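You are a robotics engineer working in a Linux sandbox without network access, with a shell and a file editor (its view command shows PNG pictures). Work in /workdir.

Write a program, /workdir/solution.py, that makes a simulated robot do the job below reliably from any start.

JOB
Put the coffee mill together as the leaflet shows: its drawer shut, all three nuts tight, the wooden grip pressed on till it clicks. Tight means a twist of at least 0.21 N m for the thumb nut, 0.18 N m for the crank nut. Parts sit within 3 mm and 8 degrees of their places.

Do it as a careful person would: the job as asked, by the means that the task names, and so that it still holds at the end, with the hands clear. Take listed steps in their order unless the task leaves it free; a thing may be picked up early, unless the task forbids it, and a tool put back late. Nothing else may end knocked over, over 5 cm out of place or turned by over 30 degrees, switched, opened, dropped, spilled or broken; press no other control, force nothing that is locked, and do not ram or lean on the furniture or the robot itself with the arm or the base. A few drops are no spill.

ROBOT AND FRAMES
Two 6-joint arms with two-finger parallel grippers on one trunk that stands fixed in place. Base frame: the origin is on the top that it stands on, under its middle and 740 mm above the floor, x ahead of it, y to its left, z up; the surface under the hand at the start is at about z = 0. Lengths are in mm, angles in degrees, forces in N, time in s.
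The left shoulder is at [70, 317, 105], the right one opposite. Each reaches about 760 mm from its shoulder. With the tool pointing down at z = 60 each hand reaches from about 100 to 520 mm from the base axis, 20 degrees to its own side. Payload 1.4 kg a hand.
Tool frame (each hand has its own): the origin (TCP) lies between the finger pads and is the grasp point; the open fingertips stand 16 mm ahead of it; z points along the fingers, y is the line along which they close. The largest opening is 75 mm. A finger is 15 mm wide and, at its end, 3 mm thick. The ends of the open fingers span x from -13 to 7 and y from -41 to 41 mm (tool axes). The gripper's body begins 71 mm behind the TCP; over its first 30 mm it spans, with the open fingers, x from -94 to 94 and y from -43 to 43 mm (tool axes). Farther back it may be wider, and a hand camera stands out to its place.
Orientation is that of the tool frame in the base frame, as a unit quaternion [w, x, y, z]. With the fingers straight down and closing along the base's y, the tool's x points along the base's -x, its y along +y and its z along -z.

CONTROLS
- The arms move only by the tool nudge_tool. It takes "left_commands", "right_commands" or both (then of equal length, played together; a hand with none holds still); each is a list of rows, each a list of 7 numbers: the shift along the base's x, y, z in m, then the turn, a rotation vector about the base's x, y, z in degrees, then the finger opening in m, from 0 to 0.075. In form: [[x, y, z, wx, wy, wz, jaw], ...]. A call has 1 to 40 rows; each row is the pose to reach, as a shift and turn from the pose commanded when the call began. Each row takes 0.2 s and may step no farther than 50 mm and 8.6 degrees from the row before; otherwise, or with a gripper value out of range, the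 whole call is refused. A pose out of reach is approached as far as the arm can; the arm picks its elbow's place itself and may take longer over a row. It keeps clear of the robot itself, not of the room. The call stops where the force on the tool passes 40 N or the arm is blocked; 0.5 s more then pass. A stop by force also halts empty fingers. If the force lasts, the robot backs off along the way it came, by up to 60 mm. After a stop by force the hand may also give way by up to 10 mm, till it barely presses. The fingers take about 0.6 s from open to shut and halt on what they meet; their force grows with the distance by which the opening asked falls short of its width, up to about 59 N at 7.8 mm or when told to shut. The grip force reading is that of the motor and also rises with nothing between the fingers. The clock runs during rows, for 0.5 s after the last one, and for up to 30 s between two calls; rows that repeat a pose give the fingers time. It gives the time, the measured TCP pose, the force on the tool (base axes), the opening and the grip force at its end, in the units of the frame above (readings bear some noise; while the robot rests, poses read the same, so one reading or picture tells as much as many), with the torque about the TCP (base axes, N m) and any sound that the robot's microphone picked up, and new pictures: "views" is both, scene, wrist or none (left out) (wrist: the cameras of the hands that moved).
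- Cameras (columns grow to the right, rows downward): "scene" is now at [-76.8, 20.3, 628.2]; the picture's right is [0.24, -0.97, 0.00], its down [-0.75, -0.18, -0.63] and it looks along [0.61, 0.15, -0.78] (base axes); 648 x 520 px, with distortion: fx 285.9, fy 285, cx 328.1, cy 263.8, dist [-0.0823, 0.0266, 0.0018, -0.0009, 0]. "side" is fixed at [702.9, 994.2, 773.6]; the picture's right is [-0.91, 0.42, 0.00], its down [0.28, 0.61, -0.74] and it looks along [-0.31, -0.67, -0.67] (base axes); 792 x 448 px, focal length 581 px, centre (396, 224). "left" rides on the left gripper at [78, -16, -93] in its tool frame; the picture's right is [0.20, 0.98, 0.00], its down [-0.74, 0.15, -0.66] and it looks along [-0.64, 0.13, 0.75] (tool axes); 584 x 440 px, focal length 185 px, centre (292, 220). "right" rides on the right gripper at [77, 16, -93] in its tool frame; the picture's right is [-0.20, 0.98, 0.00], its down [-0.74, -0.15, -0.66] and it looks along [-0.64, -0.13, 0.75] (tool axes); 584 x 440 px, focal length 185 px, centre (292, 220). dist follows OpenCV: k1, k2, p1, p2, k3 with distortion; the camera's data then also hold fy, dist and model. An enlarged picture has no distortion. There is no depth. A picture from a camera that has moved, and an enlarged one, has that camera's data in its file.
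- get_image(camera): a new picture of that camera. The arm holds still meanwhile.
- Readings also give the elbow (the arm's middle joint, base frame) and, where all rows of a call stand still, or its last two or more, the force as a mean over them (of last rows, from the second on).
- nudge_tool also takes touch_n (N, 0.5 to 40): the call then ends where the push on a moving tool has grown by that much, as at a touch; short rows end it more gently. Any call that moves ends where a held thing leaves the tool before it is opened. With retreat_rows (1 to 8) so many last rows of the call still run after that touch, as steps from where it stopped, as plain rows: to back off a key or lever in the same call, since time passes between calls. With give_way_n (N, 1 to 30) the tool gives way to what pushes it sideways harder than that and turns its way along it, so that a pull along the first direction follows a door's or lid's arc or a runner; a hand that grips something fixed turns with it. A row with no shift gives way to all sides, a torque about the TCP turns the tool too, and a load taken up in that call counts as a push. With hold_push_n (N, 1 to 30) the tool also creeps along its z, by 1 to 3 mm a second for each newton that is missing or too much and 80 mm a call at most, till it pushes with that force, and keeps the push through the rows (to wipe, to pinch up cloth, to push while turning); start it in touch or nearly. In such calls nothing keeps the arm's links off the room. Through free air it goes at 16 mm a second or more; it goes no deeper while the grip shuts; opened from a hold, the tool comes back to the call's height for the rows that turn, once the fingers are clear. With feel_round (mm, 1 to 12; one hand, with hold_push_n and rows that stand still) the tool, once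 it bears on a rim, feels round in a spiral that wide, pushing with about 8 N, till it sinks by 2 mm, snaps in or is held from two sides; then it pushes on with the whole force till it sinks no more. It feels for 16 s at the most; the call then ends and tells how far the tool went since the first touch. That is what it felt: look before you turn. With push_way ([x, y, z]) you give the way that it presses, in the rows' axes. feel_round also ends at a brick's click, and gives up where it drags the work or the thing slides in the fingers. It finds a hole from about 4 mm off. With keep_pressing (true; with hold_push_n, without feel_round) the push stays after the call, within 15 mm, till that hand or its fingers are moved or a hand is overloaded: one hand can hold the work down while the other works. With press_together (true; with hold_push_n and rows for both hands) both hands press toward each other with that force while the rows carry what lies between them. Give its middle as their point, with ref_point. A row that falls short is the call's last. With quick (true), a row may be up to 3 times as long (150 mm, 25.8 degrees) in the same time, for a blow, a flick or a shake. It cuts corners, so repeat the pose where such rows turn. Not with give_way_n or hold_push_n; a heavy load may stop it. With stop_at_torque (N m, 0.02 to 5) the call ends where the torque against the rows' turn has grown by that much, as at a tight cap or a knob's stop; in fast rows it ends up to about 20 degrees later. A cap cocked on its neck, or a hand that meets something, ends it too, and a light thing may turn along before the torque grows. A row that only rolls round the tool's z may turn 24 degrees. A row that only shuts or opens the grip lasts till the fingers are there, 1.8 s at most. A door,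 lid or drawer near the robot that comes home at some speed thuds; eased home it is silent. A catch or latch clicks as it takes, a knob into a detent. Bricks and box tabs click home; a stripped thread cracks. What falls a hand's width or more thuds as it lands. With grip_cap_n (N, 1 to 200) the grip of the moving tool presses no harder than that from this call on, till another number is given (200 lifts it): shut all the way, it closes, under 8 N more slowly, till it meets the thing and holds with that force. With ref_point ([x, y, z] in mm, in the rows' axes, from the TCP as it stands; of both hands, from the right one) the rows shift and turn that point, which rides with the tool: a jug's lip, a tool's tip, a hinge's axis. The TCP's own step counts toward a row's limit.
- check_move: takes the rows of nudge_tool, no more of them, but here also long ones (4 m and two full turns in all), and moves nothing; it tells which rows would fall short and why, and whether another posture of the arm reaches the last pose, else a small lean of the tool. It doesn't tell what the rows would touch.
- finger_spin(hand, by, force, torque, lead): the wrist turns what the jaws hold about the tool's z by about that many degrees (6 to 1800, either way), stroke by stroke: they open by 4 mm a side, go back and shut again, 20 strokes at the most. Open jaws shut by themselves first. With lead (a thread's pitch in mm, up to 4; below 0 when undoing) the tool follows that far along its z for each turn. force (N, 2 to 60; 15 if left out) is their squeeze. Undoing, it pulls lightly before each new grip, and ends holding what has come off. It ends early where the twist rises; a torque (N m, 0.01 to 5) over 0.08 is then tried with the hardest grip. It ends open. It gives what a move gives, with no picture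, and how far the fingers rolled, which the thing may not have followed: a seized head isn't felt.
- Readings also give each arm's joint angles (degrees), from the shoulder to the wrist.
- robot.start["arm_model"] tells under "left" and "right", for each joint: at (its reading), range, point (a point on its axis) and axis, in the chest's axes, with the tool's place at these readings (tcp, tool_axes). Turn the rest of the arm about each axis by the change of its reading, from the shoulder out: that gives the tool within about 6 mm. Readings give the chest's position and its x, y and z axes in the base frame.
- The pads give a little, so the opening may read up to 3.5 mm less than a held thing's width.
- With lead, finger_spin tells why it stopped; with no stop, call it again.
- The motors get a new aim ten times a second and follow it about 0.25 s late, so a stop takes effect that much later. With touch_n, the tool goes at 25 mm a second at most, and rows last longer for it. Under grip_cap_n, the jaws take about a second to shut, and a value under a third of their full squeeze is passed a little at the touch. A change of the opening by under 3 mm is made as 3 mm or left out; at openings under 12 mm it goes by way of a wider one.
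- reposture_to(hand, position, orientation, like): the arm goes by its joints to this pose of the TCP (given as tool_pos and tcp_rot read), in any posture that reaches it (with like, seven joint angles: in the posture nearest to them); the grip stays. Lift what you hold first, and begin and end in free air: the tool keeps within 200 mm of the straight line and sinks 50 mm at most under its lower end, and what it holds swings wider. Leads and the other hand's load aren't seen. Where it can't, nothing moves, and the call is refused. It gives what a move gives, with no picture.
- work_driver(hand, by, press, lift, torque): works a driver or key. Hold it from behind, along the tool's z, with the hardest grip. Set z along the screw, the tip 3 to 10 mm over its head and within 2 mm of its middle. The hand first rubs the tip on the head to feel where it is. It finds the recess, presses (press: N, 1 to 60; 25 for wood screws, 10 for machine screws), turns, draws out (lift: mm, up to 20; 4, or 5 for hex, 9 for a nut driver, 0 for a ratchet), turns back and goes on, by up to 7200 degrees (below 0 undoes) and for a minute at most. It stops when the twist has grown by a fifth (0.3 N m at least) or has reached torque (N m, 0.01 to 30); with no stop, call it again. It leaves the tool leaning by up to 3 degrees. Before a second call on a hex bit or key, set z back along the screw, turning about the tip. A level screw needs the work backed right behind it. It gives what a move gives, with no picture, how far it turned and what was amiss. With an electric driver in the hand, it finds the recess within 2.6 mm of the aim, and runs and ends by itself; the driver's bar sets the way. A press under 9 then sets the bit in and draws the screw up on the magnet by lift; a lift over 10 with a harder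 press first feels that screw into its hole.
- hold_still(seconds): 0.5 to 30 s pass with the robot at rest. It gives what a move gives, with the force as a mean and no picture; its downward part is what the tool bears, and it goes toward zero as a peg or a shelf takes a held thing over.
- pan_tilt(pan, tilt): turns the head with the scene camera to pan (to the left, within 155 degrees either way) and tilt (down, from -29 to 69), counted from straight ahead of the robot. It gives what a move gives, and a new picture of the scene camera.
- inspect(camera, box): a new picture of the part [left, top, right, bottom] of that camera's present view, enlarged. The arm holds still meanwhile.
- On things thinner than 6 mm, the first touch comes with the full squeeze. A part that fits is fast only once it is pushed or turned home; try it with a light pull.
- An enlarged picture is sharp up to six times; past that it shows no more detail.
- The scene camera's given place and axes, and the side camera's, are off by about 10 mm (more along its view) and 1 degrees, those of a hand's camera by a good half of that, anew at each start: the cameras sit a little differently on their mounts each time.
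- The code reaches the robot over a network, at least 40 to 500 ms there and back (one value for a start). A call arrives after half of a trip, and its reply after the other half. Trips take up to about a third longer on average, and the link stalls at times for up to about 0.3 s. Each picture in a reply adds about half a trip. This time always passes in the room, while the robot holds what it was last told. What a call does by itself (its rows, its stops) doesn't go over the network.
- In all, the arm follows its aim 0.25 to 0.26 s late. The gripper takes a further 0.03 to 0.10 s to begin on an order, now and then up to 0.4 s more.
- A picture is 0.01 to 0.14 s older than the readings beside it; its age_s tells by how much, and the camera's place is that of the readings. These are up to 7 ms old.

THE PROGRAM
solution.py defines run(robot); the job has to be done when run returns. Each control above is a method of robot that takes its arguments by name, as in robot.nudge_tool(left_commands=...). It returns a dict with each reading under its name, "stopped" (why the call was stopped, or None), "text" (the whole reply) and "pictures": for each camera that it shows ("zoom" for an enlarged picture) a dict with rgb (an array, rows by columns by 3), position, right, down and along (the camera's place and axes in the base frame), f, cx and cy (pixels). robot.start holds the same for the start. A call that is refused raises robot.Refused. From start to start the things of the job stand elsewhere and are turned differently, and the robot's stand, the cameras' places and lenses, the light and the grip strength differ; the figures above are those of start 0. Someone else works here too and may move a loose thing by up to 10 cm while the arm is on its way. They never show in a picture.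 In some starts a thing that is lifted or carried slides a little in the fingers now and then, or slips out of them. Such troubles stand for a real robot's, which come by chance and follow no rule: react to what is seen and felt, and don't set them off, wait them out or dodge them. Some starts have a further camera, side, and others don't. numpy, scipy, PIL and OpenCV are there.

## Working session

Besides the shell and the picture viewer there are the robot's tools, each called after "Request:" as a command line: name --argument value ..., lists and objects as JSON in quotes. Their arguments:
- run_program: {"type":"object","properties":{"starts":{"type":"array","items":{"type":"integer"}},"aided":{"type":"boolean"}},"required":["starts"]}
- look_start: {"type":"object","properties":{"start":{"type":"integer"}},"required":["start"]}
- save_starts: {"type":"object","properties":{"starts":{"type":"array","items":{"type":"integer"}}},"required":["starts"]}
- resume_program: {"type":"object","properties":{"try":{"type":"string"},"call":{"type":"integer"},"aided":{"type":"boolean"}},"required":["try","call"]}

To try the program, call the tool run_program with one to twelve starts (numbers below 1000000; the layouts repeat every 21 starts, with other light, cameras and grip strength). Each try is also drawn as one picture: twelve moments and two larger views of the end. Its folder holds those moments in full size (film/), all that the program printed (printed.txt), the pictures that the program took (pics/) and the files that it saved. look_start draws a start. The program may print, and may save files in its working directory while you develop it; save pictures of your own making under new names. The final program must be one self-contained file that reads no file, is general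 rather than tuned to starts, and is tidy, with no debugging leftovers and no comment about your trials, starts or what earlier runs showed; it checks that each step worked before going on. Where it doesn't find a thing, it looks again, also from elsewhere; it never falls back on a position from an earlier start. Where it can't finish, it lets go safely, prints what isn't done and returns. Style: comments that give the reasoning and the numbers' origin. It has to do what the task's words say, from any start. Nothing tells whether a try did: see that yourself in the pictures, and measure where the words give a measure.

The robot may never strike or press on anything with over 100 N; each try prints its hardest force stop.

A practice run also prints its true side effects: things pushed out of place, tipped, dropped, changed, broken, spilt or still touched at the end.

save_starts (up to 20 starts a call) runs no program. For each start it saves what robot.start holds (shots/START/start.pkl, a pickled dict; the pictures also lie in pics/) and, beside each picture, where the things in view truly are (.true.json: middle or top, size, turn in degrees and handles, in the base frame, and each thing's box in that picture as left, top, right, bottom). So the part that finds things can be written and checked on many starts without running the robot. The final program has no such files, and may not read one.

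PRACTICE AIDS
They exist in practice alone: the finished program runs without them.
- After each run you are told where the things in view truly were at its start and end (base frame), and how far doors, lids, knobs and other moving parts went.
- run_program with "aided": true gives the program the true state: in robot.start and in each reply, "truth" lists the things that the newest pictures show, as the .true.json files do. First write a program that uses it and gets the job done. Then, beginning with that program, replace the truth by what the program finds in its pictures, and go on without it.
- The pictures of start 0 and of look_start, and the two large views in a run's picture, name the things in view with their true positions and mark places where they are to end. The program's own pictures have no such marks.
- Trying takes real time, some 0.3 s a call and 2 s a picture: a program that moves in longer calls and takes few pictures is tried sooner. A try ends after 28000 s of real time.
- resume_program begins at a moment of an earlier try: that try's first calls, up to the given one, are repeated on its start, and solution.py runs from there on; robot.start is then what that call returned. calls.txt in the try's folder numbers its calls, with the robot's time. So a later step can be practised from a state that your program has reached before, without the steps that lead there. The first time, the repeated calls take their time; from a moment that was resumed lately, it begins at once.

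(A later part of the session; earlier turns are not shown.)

```bash
cd /workdir; cat src/d_vision.py src/e_bearings.py
```

```text
# --------------------------------------------------------------------------------------
# Pictures, and fitting a mesh to the edges in them.
# --------------------------------------------------------------------------------------

class View:
    """An undistorted picture with its camera's pose (axes: right, down, along)."""

    def __init__(self, picture, camera=None):
        self.rgb = np.ascontiguousarray(picture["rgb"])
        self.f, self.centre = float(picture["f"]), vec(picture["cx"], picture["cy"]) - 0.5
        self.size = vec(*self.rgb.shape[1::-1])
        self.camera = camera_pose(picture) if camera is None else camera
        self.hiders = []            # meshes in the camera's own frame, such as the fingers
        # The root lifts the faint edges between dark faces; the blur takes the grain out.
        self.smooth = cv2.GaussianBlur(np.sqrt(self.rgb.astype(np.float32) + 8) * 16, (0, 0), 0.9)
        self._blurred, self._grain = {1: self.smooth}, {}

    def local(self, points):
        return (np.asarray(points, float) - self.camera[:3, 3]) @ self.camera[:3, :3]

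    def pixels(self, local):
        return local[..., :2] / np.maximum(local[..., 2:], 1e-3) * self.f + self.centre

    def project(self, points):
        return self.pixels(self.local(points))

    def inside(self, pixels, margin=2):
        return ((pixels > margin) & (pixels < self.size - 1 - margin)).all(-1)

    def rays(self, pixels):
        d = (np.asarray(pixels, float) - self.centre) / self.f
        return np.concatenate([d, np.ones(d.shape[:-1] + (1,))], -1) @ self.camera[:3, :3].T

    def on_level(self, pixels, z):
        """Where the lines of sight through these pixels meet the height z."""
        d, eye = self.rays(pixels), self.camera[:3, 3]
        return eye + d * ((z - eye[2]) / np.minimum(d[..., 2:], -1e-3))

    def sample(self, pixels, image=None):
        at = np.asarray(pixels, np.float32)
        grid = at.reshape(len(at), -1, 2)
        image = self.smooth if image is None else image
        values = cv2.remap(image, grid, None, cv2.INTER_LINEAR, borderMode=cv2.BORDER_REPLICATE)
        return values.reshape(at.shape[:-1] + image.shape[2:])

    def blurred(self, scale):
        if scale not in self._blurred:
            self._blurred[scale] = cv2.GaussianBlur(self.smooth, (0, 0), 0.6 * scale)
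        return self._blurred[scale]

    def grain(self, shrink):
        """Edge directions (as doubled angles, so their sense doesn't count), each weighted from
        0 for a plain face to 1 for a clear edge, in the picture made `shrink` times smaller."""
        if shrink not in self._grain:
            image = np.ascontiguousarray(self.blurred(shrink)[::shrink, ::shrink])
            gx, gy = (cv2.Sobel(image, cv2.CV_32F, *d, scale=1 / 8) for d in ((1, 0), (0, 1)))
            xx, yy, xy = (gx * gx).sum(2), (gy * gy).sum(2), (gx * gy).sum(2)
            full = xx + yy + 16.0 * shrink ** 0.5
            self._grain[shrink] = np.dstack([(xx - yy) / full, 2 * xy / full])
        return self._grain[shrink]


def camera_pose(picture):
    u, _, vt = np.linalg.svd(np.column_stack([picture["right"], picture["down"], picture["along"]]))
    return pose(picture["position"], u @ vt)


def hidden(local_points, solids, tolerance=0.6):
    """Which points lie behind a face of these (points, faces) pairs, all in the camera's frame."""
    found = np.zeros(len(local_points), bool)
    if not len(local_points):
        return found
    distance = np.linalg.norm(local_points, axis=1)
    rays = (local_points / distance[:, None]).astype(np.float32)
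    for points, faces in solids:
        a, b, c = points[faces].transpose(1, 0, 2)
        walls = np.stack([np.cross(a, b), np.cross(b, c), np.cross(c, a)])
        volume = (walls[0] * c).sum(1)
        walls, volume = walls[:, volume < -1e-6].astype(np.float32), volume[volume < -1e-6]
        i, k = np.nonzero((rays @ walls[0].T <= 0) & (rays @ walls[1].T <= 0) & (rays @ walls[2].T <= 0))
        reach = volume[k] / np.minimum((walls[:, k].sum(0) * rays[i]).sum(1), -1e-9)
        found[i[reach < distance[i] - tolerance]] = True
    return found


def solids_in(view, mesh, T, others):
    placed = [(mesh, T)] + list(others)
    return [(view.local(apply(P, m.points)), m.faces) for m, P in placed] + [(m.points, m.faces) for m in view.hiders]


def outline(view, mesh, T, others=(), count=350):
    """Points spread evenly along the mesh's visible edges: (edge number, share of its length)."""
    local = view.local(apply(T, mesh.points))
    eye = apply(inv(T), view.camera[:3, 3])
    front = ((eye - mesh.points[mesh.faces[:, 0]]) * mesh.normals).sum(1) > 0
    a, b, left, right = mesh.edges.T
    drawn = (front[left] != front[right]) | (mesh.creased & front[left])
    drawn = np.nonzero(drawn & (local[a, 2] > 12) & (local[b, 2] > 12))[0]
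    if not len(drawn):
        return drawn, np.zeros(0)
    at = view.pixels(local)
    ends = np.cumsum(np.minimum(np.linalg.norm(at[a[drawn]] - at[b[drawn]], axis=1), 900) + 1e-9)
    marks = np.arange(0.5, ends[-1], max(2.0, ends[-1] / (3 * count)))
    k = np.searchsorted(ends, marks)
    share = 1 - (ends[k] - marks) / np.diff(ends, prepend=0)[k]
    edge = drawn[k]
    points = local[a[edge]] + share[:, None] * (local[b[edge]] - local[a[edge]])
    keep = np.nonzero(view.inside(view.pixels(points), 4))[0]
    keep = keep[np.linspace(0, len(keep) - 1, min(len(keep), 2 * count)).astype(int)]
    keep = keep[~hidden(points[keep], solids_in(view, mesh, T, others))]
    return edge[keep], share[keep]


def edge_points(mesh, edge, share):
    """The points themselves and their edges' directions, in the mesh's frame."""
    a, b = mesh.points[mesh.edges[edge, 0]], mesh.points[mesh.edges[edge, 1]]
    return a + share[:, None] * (b - a), (b - a) / (np.linalg.norm(b - a, axis=1, keepdims=True) + 1e-12)


def drawn_at(view, T, points, directions):
    """Where edge points fall in the picture, and the unit normals of their edges there."""
    at = view.project(apply(T, points))
    run = view.project(apply(T, points + 0.1 * directions)) - at
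    run /= np.linalg.norm(run, axis=1, keepdims=True) + 1e-12
    return at, np.c_[-run[:, 1], run[:, 0]]


def nearest_edges(view, at, normals, reach):
    """For each point, the offset along its normal to the likeliest edge within reach (pixels),
    and how clear that edge is, from 0 to 1."""
    scale = 1 if reach < 8 else 2 if reach < 16 else 4      # a wide search heeds bold edges only
    steps = np.arange(-math.ceil(reach / scale) - 2, math.ceil(reach / scale) + 2.01, 0.5) * scale
    run = np.c_[normals[:, 1], -normals[:, 0]]
    line = at[:, None] + steps[None, :, None] * normals[:, None]
    profile = sum(view.sample(line + s * run[:, None], view.blurred(scale)) for s in (-2.0, 0.0, 2.0)) / 3
    slope = np.linalg.norm(profile[:, 4:] - profile[:, :-4], axis=2) / 2
    before, here, after = slope[:, :-2], slope[:, 1:-1], slope[:, 2:]
    offsets = steps[3:-3]
    clear = here ** 2 / (here ** 2 + 3.0 ** 2 * scale)
    worth = np.where((here >= before) & (here > after), clear * np.exp(-0.5 * (offsets / (0.6 * reach)) ** 2), 0)
    i, k = np.arange(len(at)), worth.argmax(1)
    fine = 0.25 * (before - after)[i, k] / np.minimum((before - 2 * here + after)[i, k], -1e-6)
    return offsets[k] + scale * np.clip(fine, -0.25, 0.25), np.where(worth[i, k] > 0, clear[i, k], 0)


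def best_shifts(view, at, normals, reach, shrink, count=1):
    """The shifts of the whole outline, within reach (pixels), that lay it best on the edges."""
    grain = view.grain(shrink)
    r = int(reach / shrink) + 1
    spots = np.round(at / shrink).astype(int)
    low, high = spots.min(0), spots.max(0) + 1
    template = np.zeros((high[1] - low[1], high[0] - low[0], 2), np.float32)
    np.add.at(template, (spots[:, 1] - low[1], spots[:, 0] - low[0]),
              np.c_[normals[:, 0] ** 2 - normals[:, 1] ** 2, 2 * normals[:, 0] * normals[:, 1]])
    padded = np.pad(grain, ((r + 1, r + 1), (r + 1, r + 1), (0, 0)))
    window = padded[low[1] + 1:high[1] + 2 * r + 1, low[0] + 1:high[0] + 2 * r + 1]
    score = cv2.matchTemplate(np.ascontiguousarray(window), template, cv2.TM_CCORR) / len(at)
    y, x = np.mgrid[-r:r + 1, -r:r + 1]
    score *= 1 - 0.15 * (x * x + y * y) / r ** 2
    peaks = np.argwhere(score == ndimage.maximum_filter(score, 5))
    peaks = peaks[np.argsort(-score[peaks[:, 0], peaks[:, 1]])[:count]]
    return [(float(score[j, i]), vec(i - r, j - r) * shrink) for j, i in peaks]


def spread(shift, turn, axes=None):
    """Covariance of a pose's error (shift, then turn) from standard deviations along given axes."""
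    A = np.kron(np.eye(2), np.eye(3) if axes is None else axes[:3, :3])
    return A @ np.diag(np.r_[np.broadcast_to(shift, 3), np.broadcast_to(turn, 3)] ** 2 + 1e-8) @ A.T


def stepped(T, step, pivot):
    """T after a step (shift, turn about the pivot) in base axes."""
    return shifted(turned(T, step[3:], pivot), step[:3])


def motion_rows(view, world, pivot):
    """How the pixels of these points move with each of a step's six numbers."""
    local = view.local(world)
    dx = np.c_[np.ones(len(local)), np.zeros(len(local)), -local[:, 0] / local[:, 2]]
    dy = np.c_[np.zeros(len(local)), np.ones(len(local)), -local[:, 1] / local[:, 2]]
    d = np.stack([dx, dy], 1) @ view.camera[:3, :3].T * (view.f / local[:, 2])[:, None, None]
    return np.concatenate([d, np.cross((world - pivot)[:, None], d) * np.pi / 180], 2)


class Fit:
    """A fitted pose: its covariance, and the share of the outline that lies on real edges."""

    def __init__(self, T, cover=0.0, count=0, covariance=None, step=None, strain=0.0):
        self.T, self.cover, self.count, self.covariance = T, cover, count, covariance
        self.step, self.strain = np.zeros(6) if step is None else step, strain

    @property
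    def p(self):
        return self.T[:3, 3]

    def merit(self):
        return self.cover - 0.004 * self.strain ** 2


def refine(views, mesh, T0, prior, pivot, others=(), step=None, reaches=(7, 5, 3.5, 2.5, 2), count=350):
    """Gauss-Newton on the distances between the drawn and the seen edges, held toward T0 by the prior."""
    step = np.zeros(6) if step is None else step.copy()
    stiffness = np.linalg.inv(prior)
    fit = Fit(T0)
    for round_, reach in enumerate(reaches):
        T = stepped(T0, step, pivot)
        if round_ in (0, len(reaches) - 3):
            marks = [edge_points(mesh, *outline(view, mesh, T, others, count)) for view in views]
        rows, misses, clears = [], [], []
        for view, (points, directions) in zip(views, marks):
            if len(points):
                at, normals = drawn_at(view, T, points, directions)
                miss, clear = nearest_edges(view, at, normals, reach)
                rows.append(np.einsum("nk,nkj->nj", normals, motion_rows(view, apply(T, points), pivot + step[:3])))
                misses.append(miss)
                clears.append(clear)
        if sum(map(len, misses)) < 12:
            return Fit(T)
        J, miss, clear = np.vstack(rows), np.concatenate(misses), np.concatenate(clears)
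        change = np.zeros(6)
        for _ in range(4):
            left = miss - J @ change
            # Neighbouring points err alike, so all of them together count as 60 of 0.5 px each.
            weight = clear / (1 + (left / (0.3 * reach)) ** 2) ** 2 * min(1, 60 / len(miss)) / max(0.5, reach / 8) ** 2
            information = J.T @ (J * weight[:, None]) + stiffness
            change = np.linalg.solve(information, J.T @ (weight * miss) - stiffness @ step)
        step += change
        cover = float(np.mean(clear * np.exp(-0.5 * ((miss - J @ change) / 1.2) ** 2)))
        fit = Fit(stepped(T0, step, pivot), cover, len(miss), np.linalg.inv(information), step,
                  float(np.sqrt(step @ stiffness @ step)))
    return fit


def locate(view, mesh, T0, prior, pivot=None, others=(), turns=(0,), tries=2, more_views=(), restarts=0):
    """Find a mesh near T0: slide its outline over the picture as far as the prior allows, at
    each of the turns about its own axis, then refine the best places from coarse to fine.
    Restarts shake the best fit loose from where it may have caught on the wrong edges."""
    pivot = apply(T0, mesh.points.mean(0)) if pivot is None else pivot
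    starts = []
    for turn in turns:
        T = T0 @ pose(R=rz(turn))
        points, directions = edge_points(mesh, *outline(view, mesh, T, others, 200))
        if len(points) < 12:
            continue
        rows = motion_rows(view, apply(T, points), pivot)
        G = rows.mean(0)
        scatter = G @ prior @ G.T + np.eye(2) * 0.01
        reach = min(3 * math.sqrt(np.linalg.eigvalsh(scatter)[1]) + 3, 300)
        gain = prior @ G.T @ np.linalg.inv(scatter)
        # What a shift can't mend: how far the outline may still be warped, in pixels.
        rest = prior - gain @ G @ prior
        warp = math.sqrt(np.einsum("nki,ij,nkj->", rows, rest, rows) / len(rows))
        # The outline is tried nearer and farther too, along the way it warps most.
        root = np.linalg.cholesky(rest + 1e-9 * np.eye(6))
        worst = root @ np.linalg.svd(rows.reshape(-1, 6) @ root, full_matrices=False)[2][0]
        for share in (0,) if warp < 2 else (0, -1.2, 1.2) if warp < 6 else (0, -0.7, 0.7, -1.4, 1.4, -2.1, 2.1):
            at, normals = drawn_at(view, stepped(T, share * worst, pivot), points, directions)
            seen = view.inside(at)
            if seen.sum() >= 12:
                shrink = 4 if warp > 6 else 2 if warp > 2 or reach > 60 and np.ptp(at, axis=0).max() > 70 else 1
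                starts += [(score * (1 - 0.02 * share ** 2), T, share * worst + gain @ shift, warp)
                           for score, shift in best_shifts(view, at[seen], normals[seen], reach, shrink, tries)]
    starts.sort(key=lambda start: -start[0])
    fits = [refine([view, *more_views], mesh, T, prior, pivot, others, step,
                   [r for r in (24, 16, 11) if r < 2 * warp] + [7, 5, 3.5, 2.5, 2])
            for score, T, step, warp in starts[:tries] if score > 0.6 * starts[0][0]]
    best = max(fits, key=Fit.merit, default=Fit(T0))
    dice = np.random.default_rng(0)
    for attempt in range(restarts if fits else 0):
        # Two starts that end at one well covered place are enough.
        if best.cover > 0.6 and sum(fit.cover > best.cover - 0.03 for fit in fits) >= 2:
            break
        origin = stepped(best.T, np.r_[-best.step[:3], 0, 0, 0], pivot)
        origin = stepped(origin, np.r_[0, 0, 0, -best.step[3:]], pivot)
        shake = np.linalg.cholesky(prior) @ dice.normal(0, 0.25 + 0.25 * (attempt % 3), 6)
        # The outline's middle stays where it was found; only its warp changes.
        fits.append(refine([view, *more_views], mesh, origin, prior, pivot, others, best.step + shake - gain @ G @ shake,
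                           [r for r in (32, 24, 16, 16, 11, 11) if r < 3 * warp] + [7, 7, 5, 3.5, 2.5, 2], 200))
        best = max(fits, key=Fit.merit)
    return best


# --------------------------------------------------------------------------------------
# Calibration. The readings come from the motors, and the cameras sit a little off their
# given places. One Kalman filter learns all of that from pictures of the case and fingers.
# --------------------------------------------------------------------------------------

def gravity_torques(side, q):
    """Rough torques (N m) of the arm's own weight; the joints bend in proportion."""
    shoulder, elbow, wrist, cross, T = arm_points(side, q)
    places = np.array([(shoulder + elbow) / 2, (elbow + wrist) / 2, (wrist + cross) / 2, apply(T, (-40, 0, -100))])
    weights = vec(1.2, 0.9, 0.45, 0.9) * 9.81e-3
    pitch_axis = rz(q[0])[:, 1]
    joints = ((shoulder, pitch_axis), (elbow, pitch_axis), (wrist, pitch_axis), (cross, T[:3, :3] @ along(-q[5])), (cross, T[:3, 2]))
    torques = np.zeros(6)
    for k, (point, axis) in enumerate(joints):
        moment = weights[min(k, 3):] @ (places[min(k, 3):] - point)
        torques[k + 1] = moment[0] * axis[1] - moment[1] * axis[0]
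    return torques


def offset_pose(six):
    return pose(six[:3], rot(six[3:]))


def difference(A, B, pivot):
    """The step (shift, turn about the pivot) that takes B to A."""
    M = A @ inv(B)
    return np.r_[apply(M, pivot) - pivot, rotvec(M)]


class Viewpoint:
    """A camera's pose, with the readings from which it follows."""

    def __init__(self, name, given, bearings):
        self.name, self.given, self.camera = name, given, bearings.camera(name, given)


class Bearings:
    """The filter's state: for each arm 6 joint offsets, 6 sags and 6 numbers of its camera's
    mount; 6 for the scene camera; and the case's x, y and yaw, which serves as the landmark."""

    ARM = {"left": 0, "right": 18}
    SCENE, PLACE = np.arange(36, 42), np.arange(42, 45)

    def __init__(self, mounts):
        self.mounts = mounts
        # The spreads are those that the robot's description gives. The sag (degrees per N m)
        # shows in the wrist's small motors; 0.45 was measured on its pitch.
        mean = np.r_[np.zeros(6), 0, 0, 0, 0.45, 0.35, 0, np.zeros(6)]
        arm = np.r_[1.2, 1.0, 1.0, 1.3, 1.8, 3.0, 0, 0.08, 0.1, 0.1, 0.25, 0.2, 4, 4, 9, 0.4, 0.4, 0.4]
        self.x = np.r_[mean, mean, np.zeros(9)]
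        self.P = np.diag(np.r_[arm, arm, 8, 8, 16, 0.8, 0.8, 0.8, 0, 0, 0] ** 2)

    def bend(self, side, q, x=None):
        own = (self.x if x is None else x)[self.ARM[side]:]
        return own[:6] + own[6:12] * gravity_torques(side, q)

    def tool(self, side, q, x=None):
        """Where the tool truly is when the joints read q."""
        return forward(side, q + self.bend(side, q, x))

    def reading_for(self, side, true_q):
        return true_q - self.bend(side, true_q - self.bend(side, true_q))

    def mount(self, side, x=None):
        first = self.ARM[side] + 12
        return self.mounts[side] @ offset_pose((self.x if x is None else x)[first:first + 6])

    def camera(self, name, given, x=None):
        """A camera's true pose; `given` is the scene camera's given pose, or an arm's joints."""
        if name == "scene":
            return given @ offset_pose((self.x if x is None else x)[self.SCENE])
        return self.tool(name, given, x) @ self.mount(name, x)

    def case(self, x=None):
        return flat(*(self.x if x is None else x)[self.PLACE])

    def forget_case(self, T, shift, turn):
        """The case has moved, to about T."""
        self.x[self.PLACE] = T[0, 3], T[1, 3], yaw_of(T)
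        self.P[self.PLACE], self.P[:, self.PLACE] = 0, 0
        self.loosen_case(shift, turn)

    def loosen_case(self, shift, turn):
        self.P[self.PLACE, self.PLACE] += vec(shift, shift, turn) ** 2

    def seeming(self, view, placed, pivot):
        """Where a thing at placed(x) should seem to be in this view, and how that changes with x."""
        def seems(x):
            return view.camera @ inv(self.camera(view.name, view.given, x)) @ placed(x)

        T = seems(self.x)
        own = self.SCENE if view.name == "scene" else self.ARM[view.name] + np.arange(18)
        H = np.zeros((6, len(self.x)))
        for k in np.r_[own, self.PLACE]:
            H[:, k] = difference(seems(self.x + 0.01 * np.eye(len(self.x))[k]), T, pivot) / 0.01
        return T, H

    def doubt(self, view, placed, pivot):
        """Covariance of where a thing at placed(x) may seem to be."""
        H = self.seeming(view, placed, pivot)[1]
        return H @ self.P @ H.T + self.jitter(view, pivot)

    @staticmethod
    def jitter(view, pivot):
        """What the filter can't explain: 0.3 mm and 0.1 degrees of the camera's pose in each picture."""
        lever = np.eye(6)
        lever[:3, 3:] = np.cross(np.eye(3), pivot - view.camera[:3, 3]).T * np.pi / 180
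        return lever @ spread(0.3, 0.1) @ lever.T

    def learn(self, view, mesh, placed, others=(), noise=None, least=0.5):
        """Fit a mesh where placed(x) has it and take the result in. Gives the fit, or None."""
        pivot = apply(placed(self.x), mesh.points.mean(0))
        noise = self.jitter(view, pivot) if noise is None else noise
        before = self.x.copy()
        for round_ in range(3):
            T, H = self.seeming(view, placed, pivot)
            S = H @ self.P @ H.T + noise
            if round_ == 0:
                fit = locate(view, mesh, T, S, pivot, others, tries=4, restarts=24)
            else:
                fit = refine([view], mesh, T, S, pivot, others)
            if fit.cover < least or fit.count < 60 or fit.strain > 7:
                self.x = before
                return None
            gain = self.P @ H.T @ np.linalg.inv(S)
            self.x = self.x + gain @ fit.step
            # A long step isn't linear, so it is taken again from where it led.
            if norm(fit.step[:3]) * norm(fit.step[3:]) < 4:
                break
        self.P = self.P - gain @ (S - fit.covariance) @ gain.T
        return fit
```

```bash
cd /workdir; cat src/f_room.py src/g_rig.py
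```

```text
# --------------------------------------------------------------------------------------
# Keeping clear. The arm is a heap of balls (x, y, z, radius); everything else is blocks.
# --------------------------------------------------------------------------------------

def finger_balls():
    balls = []
    for z in (13.9, 10, 5, 0, -6, -13, -21, -30, -40, -50):
        front, back, thick = (np.interp(z, FINGER[:, 0], FINGER[:, k]) for k in (2, 3, 5))
        radius = thick / 2
        count = int((front - back) / max(5, 1.5 * radius)) + 1
        balls += [(x, radius, z, radius) for x in np.linspace(back + 0.7 * radius, front - 0.7 * radius, count)]
    return np.array(balls + [(x, 16, -60, 12) for x in np.linspace(-84, -4, 6)])


FINGER_BALLS = finger_balls()
# The rack housing and the motor behind it, each with 3 mm to spare.
BODY_BALLS = np.array([(x, y, -74, 15) for x in np.linspace(-79, -9, 5) for y in np.linspace(-34, 34, 5)]
                      + [(-44, 0, z, 34) for z in (-100, -125, -150)] + [(-76, 0, -105, 20)])
# What is always there: the head's pole, and the arms' columns and foot plates.
POLE = [post(45, 0, 70), post(28, 70, 700)]
FOOT = [post(52, 0, 150), slab(-40, 40, -103, 103, 0, 14)]


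def hand_balls(gap, camera):
    one = FINGER_BALLS + (0, gap / 2, 0, 0)
    stalk = [(*(vec(-16, 0, -110) * (1 - share) + camera * share), 8) for share in np.linspace(0.1, 0.85, 7)]
    return np.vstack([one, one * (1, -1, 1, 1), BODY_BALLS, stalk, [(*(camera + (5, 0, -6)), 19)]])


def link_balls(side, q):
    """Balls of the upper arm, forearm and wrist, with 8 mm to spare; and the tool's pose."""
    shoulder, elbow, wrist, cross, T = arm_points(side, q)
    knee = elbow + rz(q[0]) @ ry(q[1] + q[2]) @ vec(FOREARM[0], 0, 55)
    steps = np.linspace(0, 1, 5)[:, None]
    centres = np.vstack([shoulder + (0.2 + 0.8 * steps) * (elbow - shoulder), knee + steps * (wrist - knee), (wrist + cross) / 2, cross])
    return np.c_[centres, [50] * 5 + [42] * 5 + [45, 45]], T


def placed_blocks(blocks, T):
    """Blocks in the base frame: x, y, cosine, sine, half length, half width, rounding, bottom, top."""
    blocks = np.asarray(blocks, float)
    centres = apply(T, np.c_[blocks[:, :2], np.zeros(len(blocks))])
    return np.c_[centres[:, :2], np.tile(T[:2, 0], (len(blocks), 1)), blocks[:, 2:5], blocks[:, 5:] + T[2, 3]]


def gaps_to(blocks, balls):
    """The distance from each ball (rows) to each block (columns); below 0 they overlap."""
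    dx, dy = balls[:, :1] - blocks[:, 0], balls[:, 1:2] - blocks[:, 1]
    u = np.abs(dx * blocks[:, 2] + dy * blocks[:, 3]) - blocks[:, 4]
    v = np.abs(dy * blocks[:, 2] - dx * blocks[:, 3]) - blocks[:, 5]
    aside = np.hypot(np.maximum(u, 0), np.maximum(v, 0)) + np.minimum(np.maximum(u, v), 0) - blocks[:, 6]
    above = np.maximum(blocks[:, 7] - balls[:, 2:3], balls[:, 2:3] - blocks[:, 8])
    return np.hypot(np.maximum(aside, 0), np.maximum(above, 0)) + np.minimum(np.maximum(aside, above), 0) - balls[:, 3:]


def least_gap(balls, others):
    return float((np.linalg.norm(balls[:, None, :3] - others[:, :3], axis=2) - balls[:, 3:] - others[:, 3]).min())


def balls_of(kind):
    """Balls that fill a part's blocks, for when it is carried."""
    balls = []
    for x, y, a, b, rounding, low, high in kind.blocks:
        half = vec(a + rounding, b + rounding, (high - low) / 2)
        radius = min(half.min(), 12)
        grid = [np.linspace(-h + radius, h - radius, math.ceil((h - radius) / max(radius, 6)) + 1) for h in half]
        for u, v, w in itertools.product(*grid):
            out = math.hypot(u, v) / max(rounding - radius, 1e-6) if a == b == 0 else 0
            balls.append((x + u / max(out, 1), y + v / max(out, 1), (low + high) / 2 + w, radius))
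    return np.array(balls)


class Room:
    """What one arm has to keep clear of, and paths through it."""

    def __init__(self, side, camera, blocks, other_arm, ground=None):
        self.side, self.camera, self.other_arm, self.ground = side, camera, other_arm, ground
        other = ARM_FOOT[SIDES[side == "left"]]
        self.blocks = np.vstack([placed_blocks(POLE, np.eye(4)), placed_blocks(FOOT, flat(*other[:2])), *blocks])
        self.own_foot = placed_blocks(FOOT, flat(*ARM_FOOT[side][:2]))
        self._hands = {}

    def at_joints(self, q, gap, load=None):
        """The least clearance of the arm at these true joint angles; `load` is balls in the tool frame."""
        if gap not in self._hands:
            self._hands[gap] = hand_balls(gap, self.camera)
        hand = self._hands[gap] if load is None else np.vstack([self._hands[gap], load])
        links, T = link_balls(self.side, q)
        hand = np.c_[apply(T, hand[:, :3]), hand[:, 3]]
        balls = np.vstack([hand, links])
        reach = self.blocks[:, 4:7].sum(1) + 60
        near = ((self.blocks[:, :2] + reach[:, None] > balls[:, :2].min(0)) & (self.blocks[:, :2] - reach[:, None] < balls[:, :2].max(0))).all(1)
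        gaps = [(balls[:, 2] - balls[:, 3]).min(), gaps_to(self.own_foot, hand).min() - 10, least_gap(hand[-40:], links[:4]) - 5]
        # With the wrist over its own column, the controller no longer knows which way to swing.
        gaps.append(((links[[9, 11], :2] - ARM_FOOT[self.side][:2]) @ along(q[0])[:2]).min() - 50)
        if near.any():
            gaps.append(gaps_to(self.blocks[near], balls).min())
        if self.other_arm is not None:
            gaps.append(least_gap(balls[::2], self.other_arm) - 15)
        if self.ground is not None:
            gaps.append((self.ground.room_at(balls[:, :2]) - balls[:, 3]).min())
        return float(min(gaps))

    def at(self, T, gap, load=None):
        """The clearance at a tool pose; -99 if it is out of reach."""
        q = solve_arm(self.side, T)
        return -99.0 if q is None or (q < JOINT_LOW).any() or (q > JOINT_HIGH).any() else self.at_joints(q, gap, load)

    def free_run(self, a, b, gap, load, margin):
        """Whether the straight run between two sets of joint angles keeps the margin."""
        # The most that any point of the arm moves, in mm for each degree of each joint.
        travel = float(np.abs(b - a) @ vec(11, 11, 8, 5, 3.5, 2.2))
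        done = 0.0
        while done < travel:
            clear = self.at_joints(a + (b - a) * done / travel, gap, load)
            if clear < margin:
                return False
            done += max(6.0, min(clear, 60) - margin / 2)
        return True

    def path(self, a, b, gap, load=None, margin=18):
        """Joint angles to pass through from a to b, or None. Grows a tree from each end."""
        # The ends may lie close to things, so each first rises to where the margin holds.
        ends = [self.way_out(q, gap, load, margin) for q in (a, b)]
        margin = min(margin, *(self.at_joints(end[-1], gap, load) - 1 for end in ends))
        if margin < 2:
            return None

        def free(p, q):
            return self.free_run(p, q, gap, load, margin)

        dice = np.random.default_rng(0)
        trees = [[[end[-1]]] for end in ends]
        way = [ends[0][-1], ends[1][-1]] if free(ends[0][-1], ends[1][-1]) else None
        for attempt in range(600):
            if way:
                break
            # Halfway and higher is tried first; later the guesses stray ever farther.
            guess = a + (b - a) * dice.uniform(-0.1, 1.1, 6) + dice.normal(0, min(8 + attempt, 40), 6) - vec(0, 20, 5, 15, 0, 0) * dice.uniform(0, 1.5)
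            guess = np.clip(guess, JOINT_LOW, JOINT_HIGH)
            if self.at_joints(guess, gap, load) < margin:
                continue
            grown = []
            for tree in trees:
                branch = min(tree, key=lambda branch: norm(branch[-1] - guess))
                if free(branch[-1], guess):
                    tree.append(branch + [guess])
                    grown.append(tree[-1])
            if len(grown) == 2:
                way = grown[0] + grown[1][-2::-1]
        if way is None:
            return None
        short = [way[0]]
        while len(way) > 1:
            way = way[next(k for k in range(len(way) - 1, 0, -1) if k == 1 or free(way[0], way[k])):]
            short.append(way[0])
        return ends[0][:-1] + short + ends[1][-2::-1]

    def way_out(self, q, gap, load, margin):
        """Short steps from q, each to more clearance, till the margin holds."""
        way, clear = [q], self.at_joints(q, gap, load)
        while clear < margin + 2 and len(way) < 12:
            T = forward(self.side, way[-1])
            inward = unit((ARM_FOOT[self.side] - T[:3, 3]) * (1, 1, 0))
            steps = [shifted(T, 8 * unit(d)) for d in (Z, -T[:3, 2], Z + inward, inward, Z - inward, Z + T[:3, 1], Z - T[:3, 1])]
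            gained, best = max(((self.at(step, gap, load), step) for step in steps), key=lambda pair: pair[0])
            if gained < clear + 0.3:
                break
            way.append(solve_arm(self.side, best))
            clear = gained
        return way


# --------------------------------------------------------------------------------------
# The robot. Callers give and get true poses; the calibration turns them into readings.
# --------------------------------------------------------------------------------------

class Trouble(Exception):
    """A step didn't work as planned."""


class Arm:
    def __init__(self, side, rig):
        self.side, self.rig = side, rig
        self.q = self.aim = self.gap = self.force = None      # read joints, commanded pose
        self.jaw = 75.0                                        # commanded opening
        self.held, self.hold = None, None                      # the thing, and its pose in the tool frame

    def take(self, reply):
        w, *xyz = reply[self.side + "_tcp_rot"]
        R = Rotation.from_quat([*xyz, w]).as_matrix()
        by_joints = forward(self.side, joints_from_reading(self.side, reply[self.side + "_joint angles"]))
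        # Both readings of the orientation are rounded, so their mean is better than either.
        self.read = pose(reply[self.side + "_tool_pos"], between(pose(R=R), by_joints, 0.5)[:3, :3])
        q = solve_arm(self.side, self.read)
        self.q = joints_from_reading(self.side, reply[self.side + "_joint angles"]) if q is None else q
        self.gap, self.force = reply[self.side + "_finger_gap"], np.array(reply[self.side + "_force"])
        if self.aim is None:
            self.aim = self.read

    @property
    def T(self):
        return self.rig.bearings.tool(self.side, self.q)

    @property
    def true_q(self):
        return self.q + self.rig.bearings.bend(self.side, self.q)

    @property
    def aimed(self):
        """The true pose that the present command stands for."""
        q = solve_arm(self.side, self.aim)
        return self.rig.bearings.tool(self.side, self.q if q is None else q)

    def command_for(self, T):
        q = solve_arm(self.side, T)
        if q is None:
            raise Trouble("a pose is out of reach")
        return forward(self.side, self.rig.bearings.reading_for(self.side, q))

    def play(self, aims, jaws=None, pressing=False, **options):
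        """Send commanded poses as rows, with an opening for each."""
        jaws = np.broadcast_to(self.jaw if jaws is None else jaws, len(aims))
        for first in range(0, len(aims), 40):
            part = list(zip(aims[first:first + 40], jaws[first:first + 40]))
            rows = [[float(v) for v in (*(A[:3, 3] - self.aim[:3, 3]) / 1000, *rotvec(A @ inv(self.aim)), np.clip(jaw, 0, 75) / 1000)]
                    for A, jaw in part]
            reply = self.rig.take(self.rig.robot.nudge_tool(**{self.side + "_commands": rows}, **options))
            self.aim, self.jaw = part[-1][0], float(part[-1][1])
            distance, angle = apart(self.aim, self.read)
            if reply["stopped"] or "out of reach" in reply["text"] and (distance > 70 or angle > 20 or not pressing and distance > 15):
                self.aim = self.read
                raise Trouble(reply["stopped"] or "the arm couldn't follow")
        return reply

    def glide(self, aims, pace=1.0, jaw=None, rest=0):
        """Run through commanded poses, easing in and out. At pace 1 a row is 40 mm or 7.5 degrees."""
        aims = [self.aim] + list(aims)
        marks = np.cumsum([0] + [max(d / 40, a / 7.5, 1e-6) for d, a in map(apart, aims, aims[1:])]) / pace
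        rows = []
        for start, end in itertools.pairwise(np.linspace(0, marks[-1], math.ceil(marks[-1] / 33) + 1)):
            count = math.ceil(end - start + min(2.0, 1.5 * (end - start)))
            speeds = np.minimum(1, np.minimum(np.arange(count) + 1, count - np.arange(count)) / 3)
            for mark in start + (end - start) * np.cumsum(speeds) / speeds.sum():
                k = min(max(np.searchsorted(marks, mark), 1), len(aims) - 1)
                rows.append(between(aims[k - 1], aims[k], (mark - marks[k - 1]) / (marks[k] - marks[k - 1])))
        return self.play(rows + rows[-1:] * rest, jaw)

    def line(self, *poses, speed=100, jaw=None, rest=0):
        """Straight lines through true poses, at up to `speed` mm/s."""
        return self.glide([self.command_for(T) for T in poses], speed / 200, jaw, rest)

    def follow(self, path, pace=1.0, jaw=None, rest=0):
        """Along a path of true joint angles."""
        dense = [a + (b - a) * share for a, b in itertools.pairwise(path)
                 for share in np.linspace(0, 1, math.ceil(np.abs(b - a).max() / 4) + 2)[1:]]
        return self.glide([forward(self.side, self.rig.bearings.reading_for(self.side, q)) for q in dense], pace, jaw, rest)

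    def trim(self, share=1.0):
        """Rows are relative, so a load's droop is made good by counting from where the hand is."""
        self.aim = between(self.aim, self.read, share)

    def grip(self, jaw, **options):
        return self.play([self.aim] * 2, jaw, **options)


class Rig:
    def __init__(self, robot):
        self.robot = robot
        self.arms = {side: Arm(side, self) for side in SIDES}
        self.take(robot.start)
        self.lenses = dict(robot.start["pictures"])
        self.bearings = Bearings({side: inv(self.arms[side].read) @ camera_pose(self.lenses[side]) for side in SIDES})

    def take(self, reply):
        for arm in self.arms.values():
            if arm.side + "_tool_pos" in reply:
                arm.take(reply)
        return reply

    def turn_head(self, pan, tilt):
        reply = self.take(self.robot.pan_tilt(pan=float(pan), tilt=float(np.clip(tilt, -29, 69))))
        self.lenses["scene"] = reply["pictures"]["scene"]

    def given(self, name):
        return camera_pose(self.lenses["scene"]) if name == "scene" else self.arms[name].q.copy()

    def box_around(self, name, points):
        """The box of that camera's picture that holds these points, of the picture's own shape."""
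        lens = self.lenses[name]
        size = vec(*lens["rgb"].shape[1::-1])
        if points is None:
            return [0, 0, *size]
        local = apply(inv(self.bearings.camera(name, self.given(name))), points)
        rays = np.clip(local[:, :2] / np.maximum(local[:, 2:], 10), -1.7, 1.7)
        k1, k2 = lens.get("dist", (0, 0))[:2]
        squares = (rays ** 2).sum(1, keepdims=True)
        at = rays * (1 + k1 * squares + k2 * squares ** 2) * lens["f"] + (lens["cx"], lens["cy"])
        low, high = np.clip(at.min(0), 0, size), np.clip(at.max(0), 0, size)
        half = size / 2 * np.clip(((high - low) / size).max(), 1 / 6, 1)      # sharp up to six times
        middle = np.clip((low + high) / 2, half, size - half)
        return [*(middle - half), *(middle + half)]

    def look(self, name, points=None, around=0.0):
        """A picture, enlarged to show these points with `around` mm to spare."""
        if points is not None:
            points = np.atleast_2d(points)
            points = (points[::len(points) // 200 + 1, None] + around * np.vstack([np.eye(3), -np.eye(3)])).reshape(-1, 3)
        box = [float(v) for v in self.box_around(name, points)]
        picture = self.robot.inspect(camera=name, box=box)["pictures"]["zoom"]
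        given = camera_pose(picture) if name == "scene" else self.given(name)
        view = View(picture, self.bearings.camera(name, given))
        view.name, view.given = name, given
        if name != "scene":
            view.hiders = [finger_mesh(self.arms[name].gap).at(inv(self.bearings.mount(name)))]
        return view

    def renew(self, view):
        """Bring a view's camera pose up to date with the calibration."""
        view.camera = self.bearings.camera(view.name, view.given)
        return view
```

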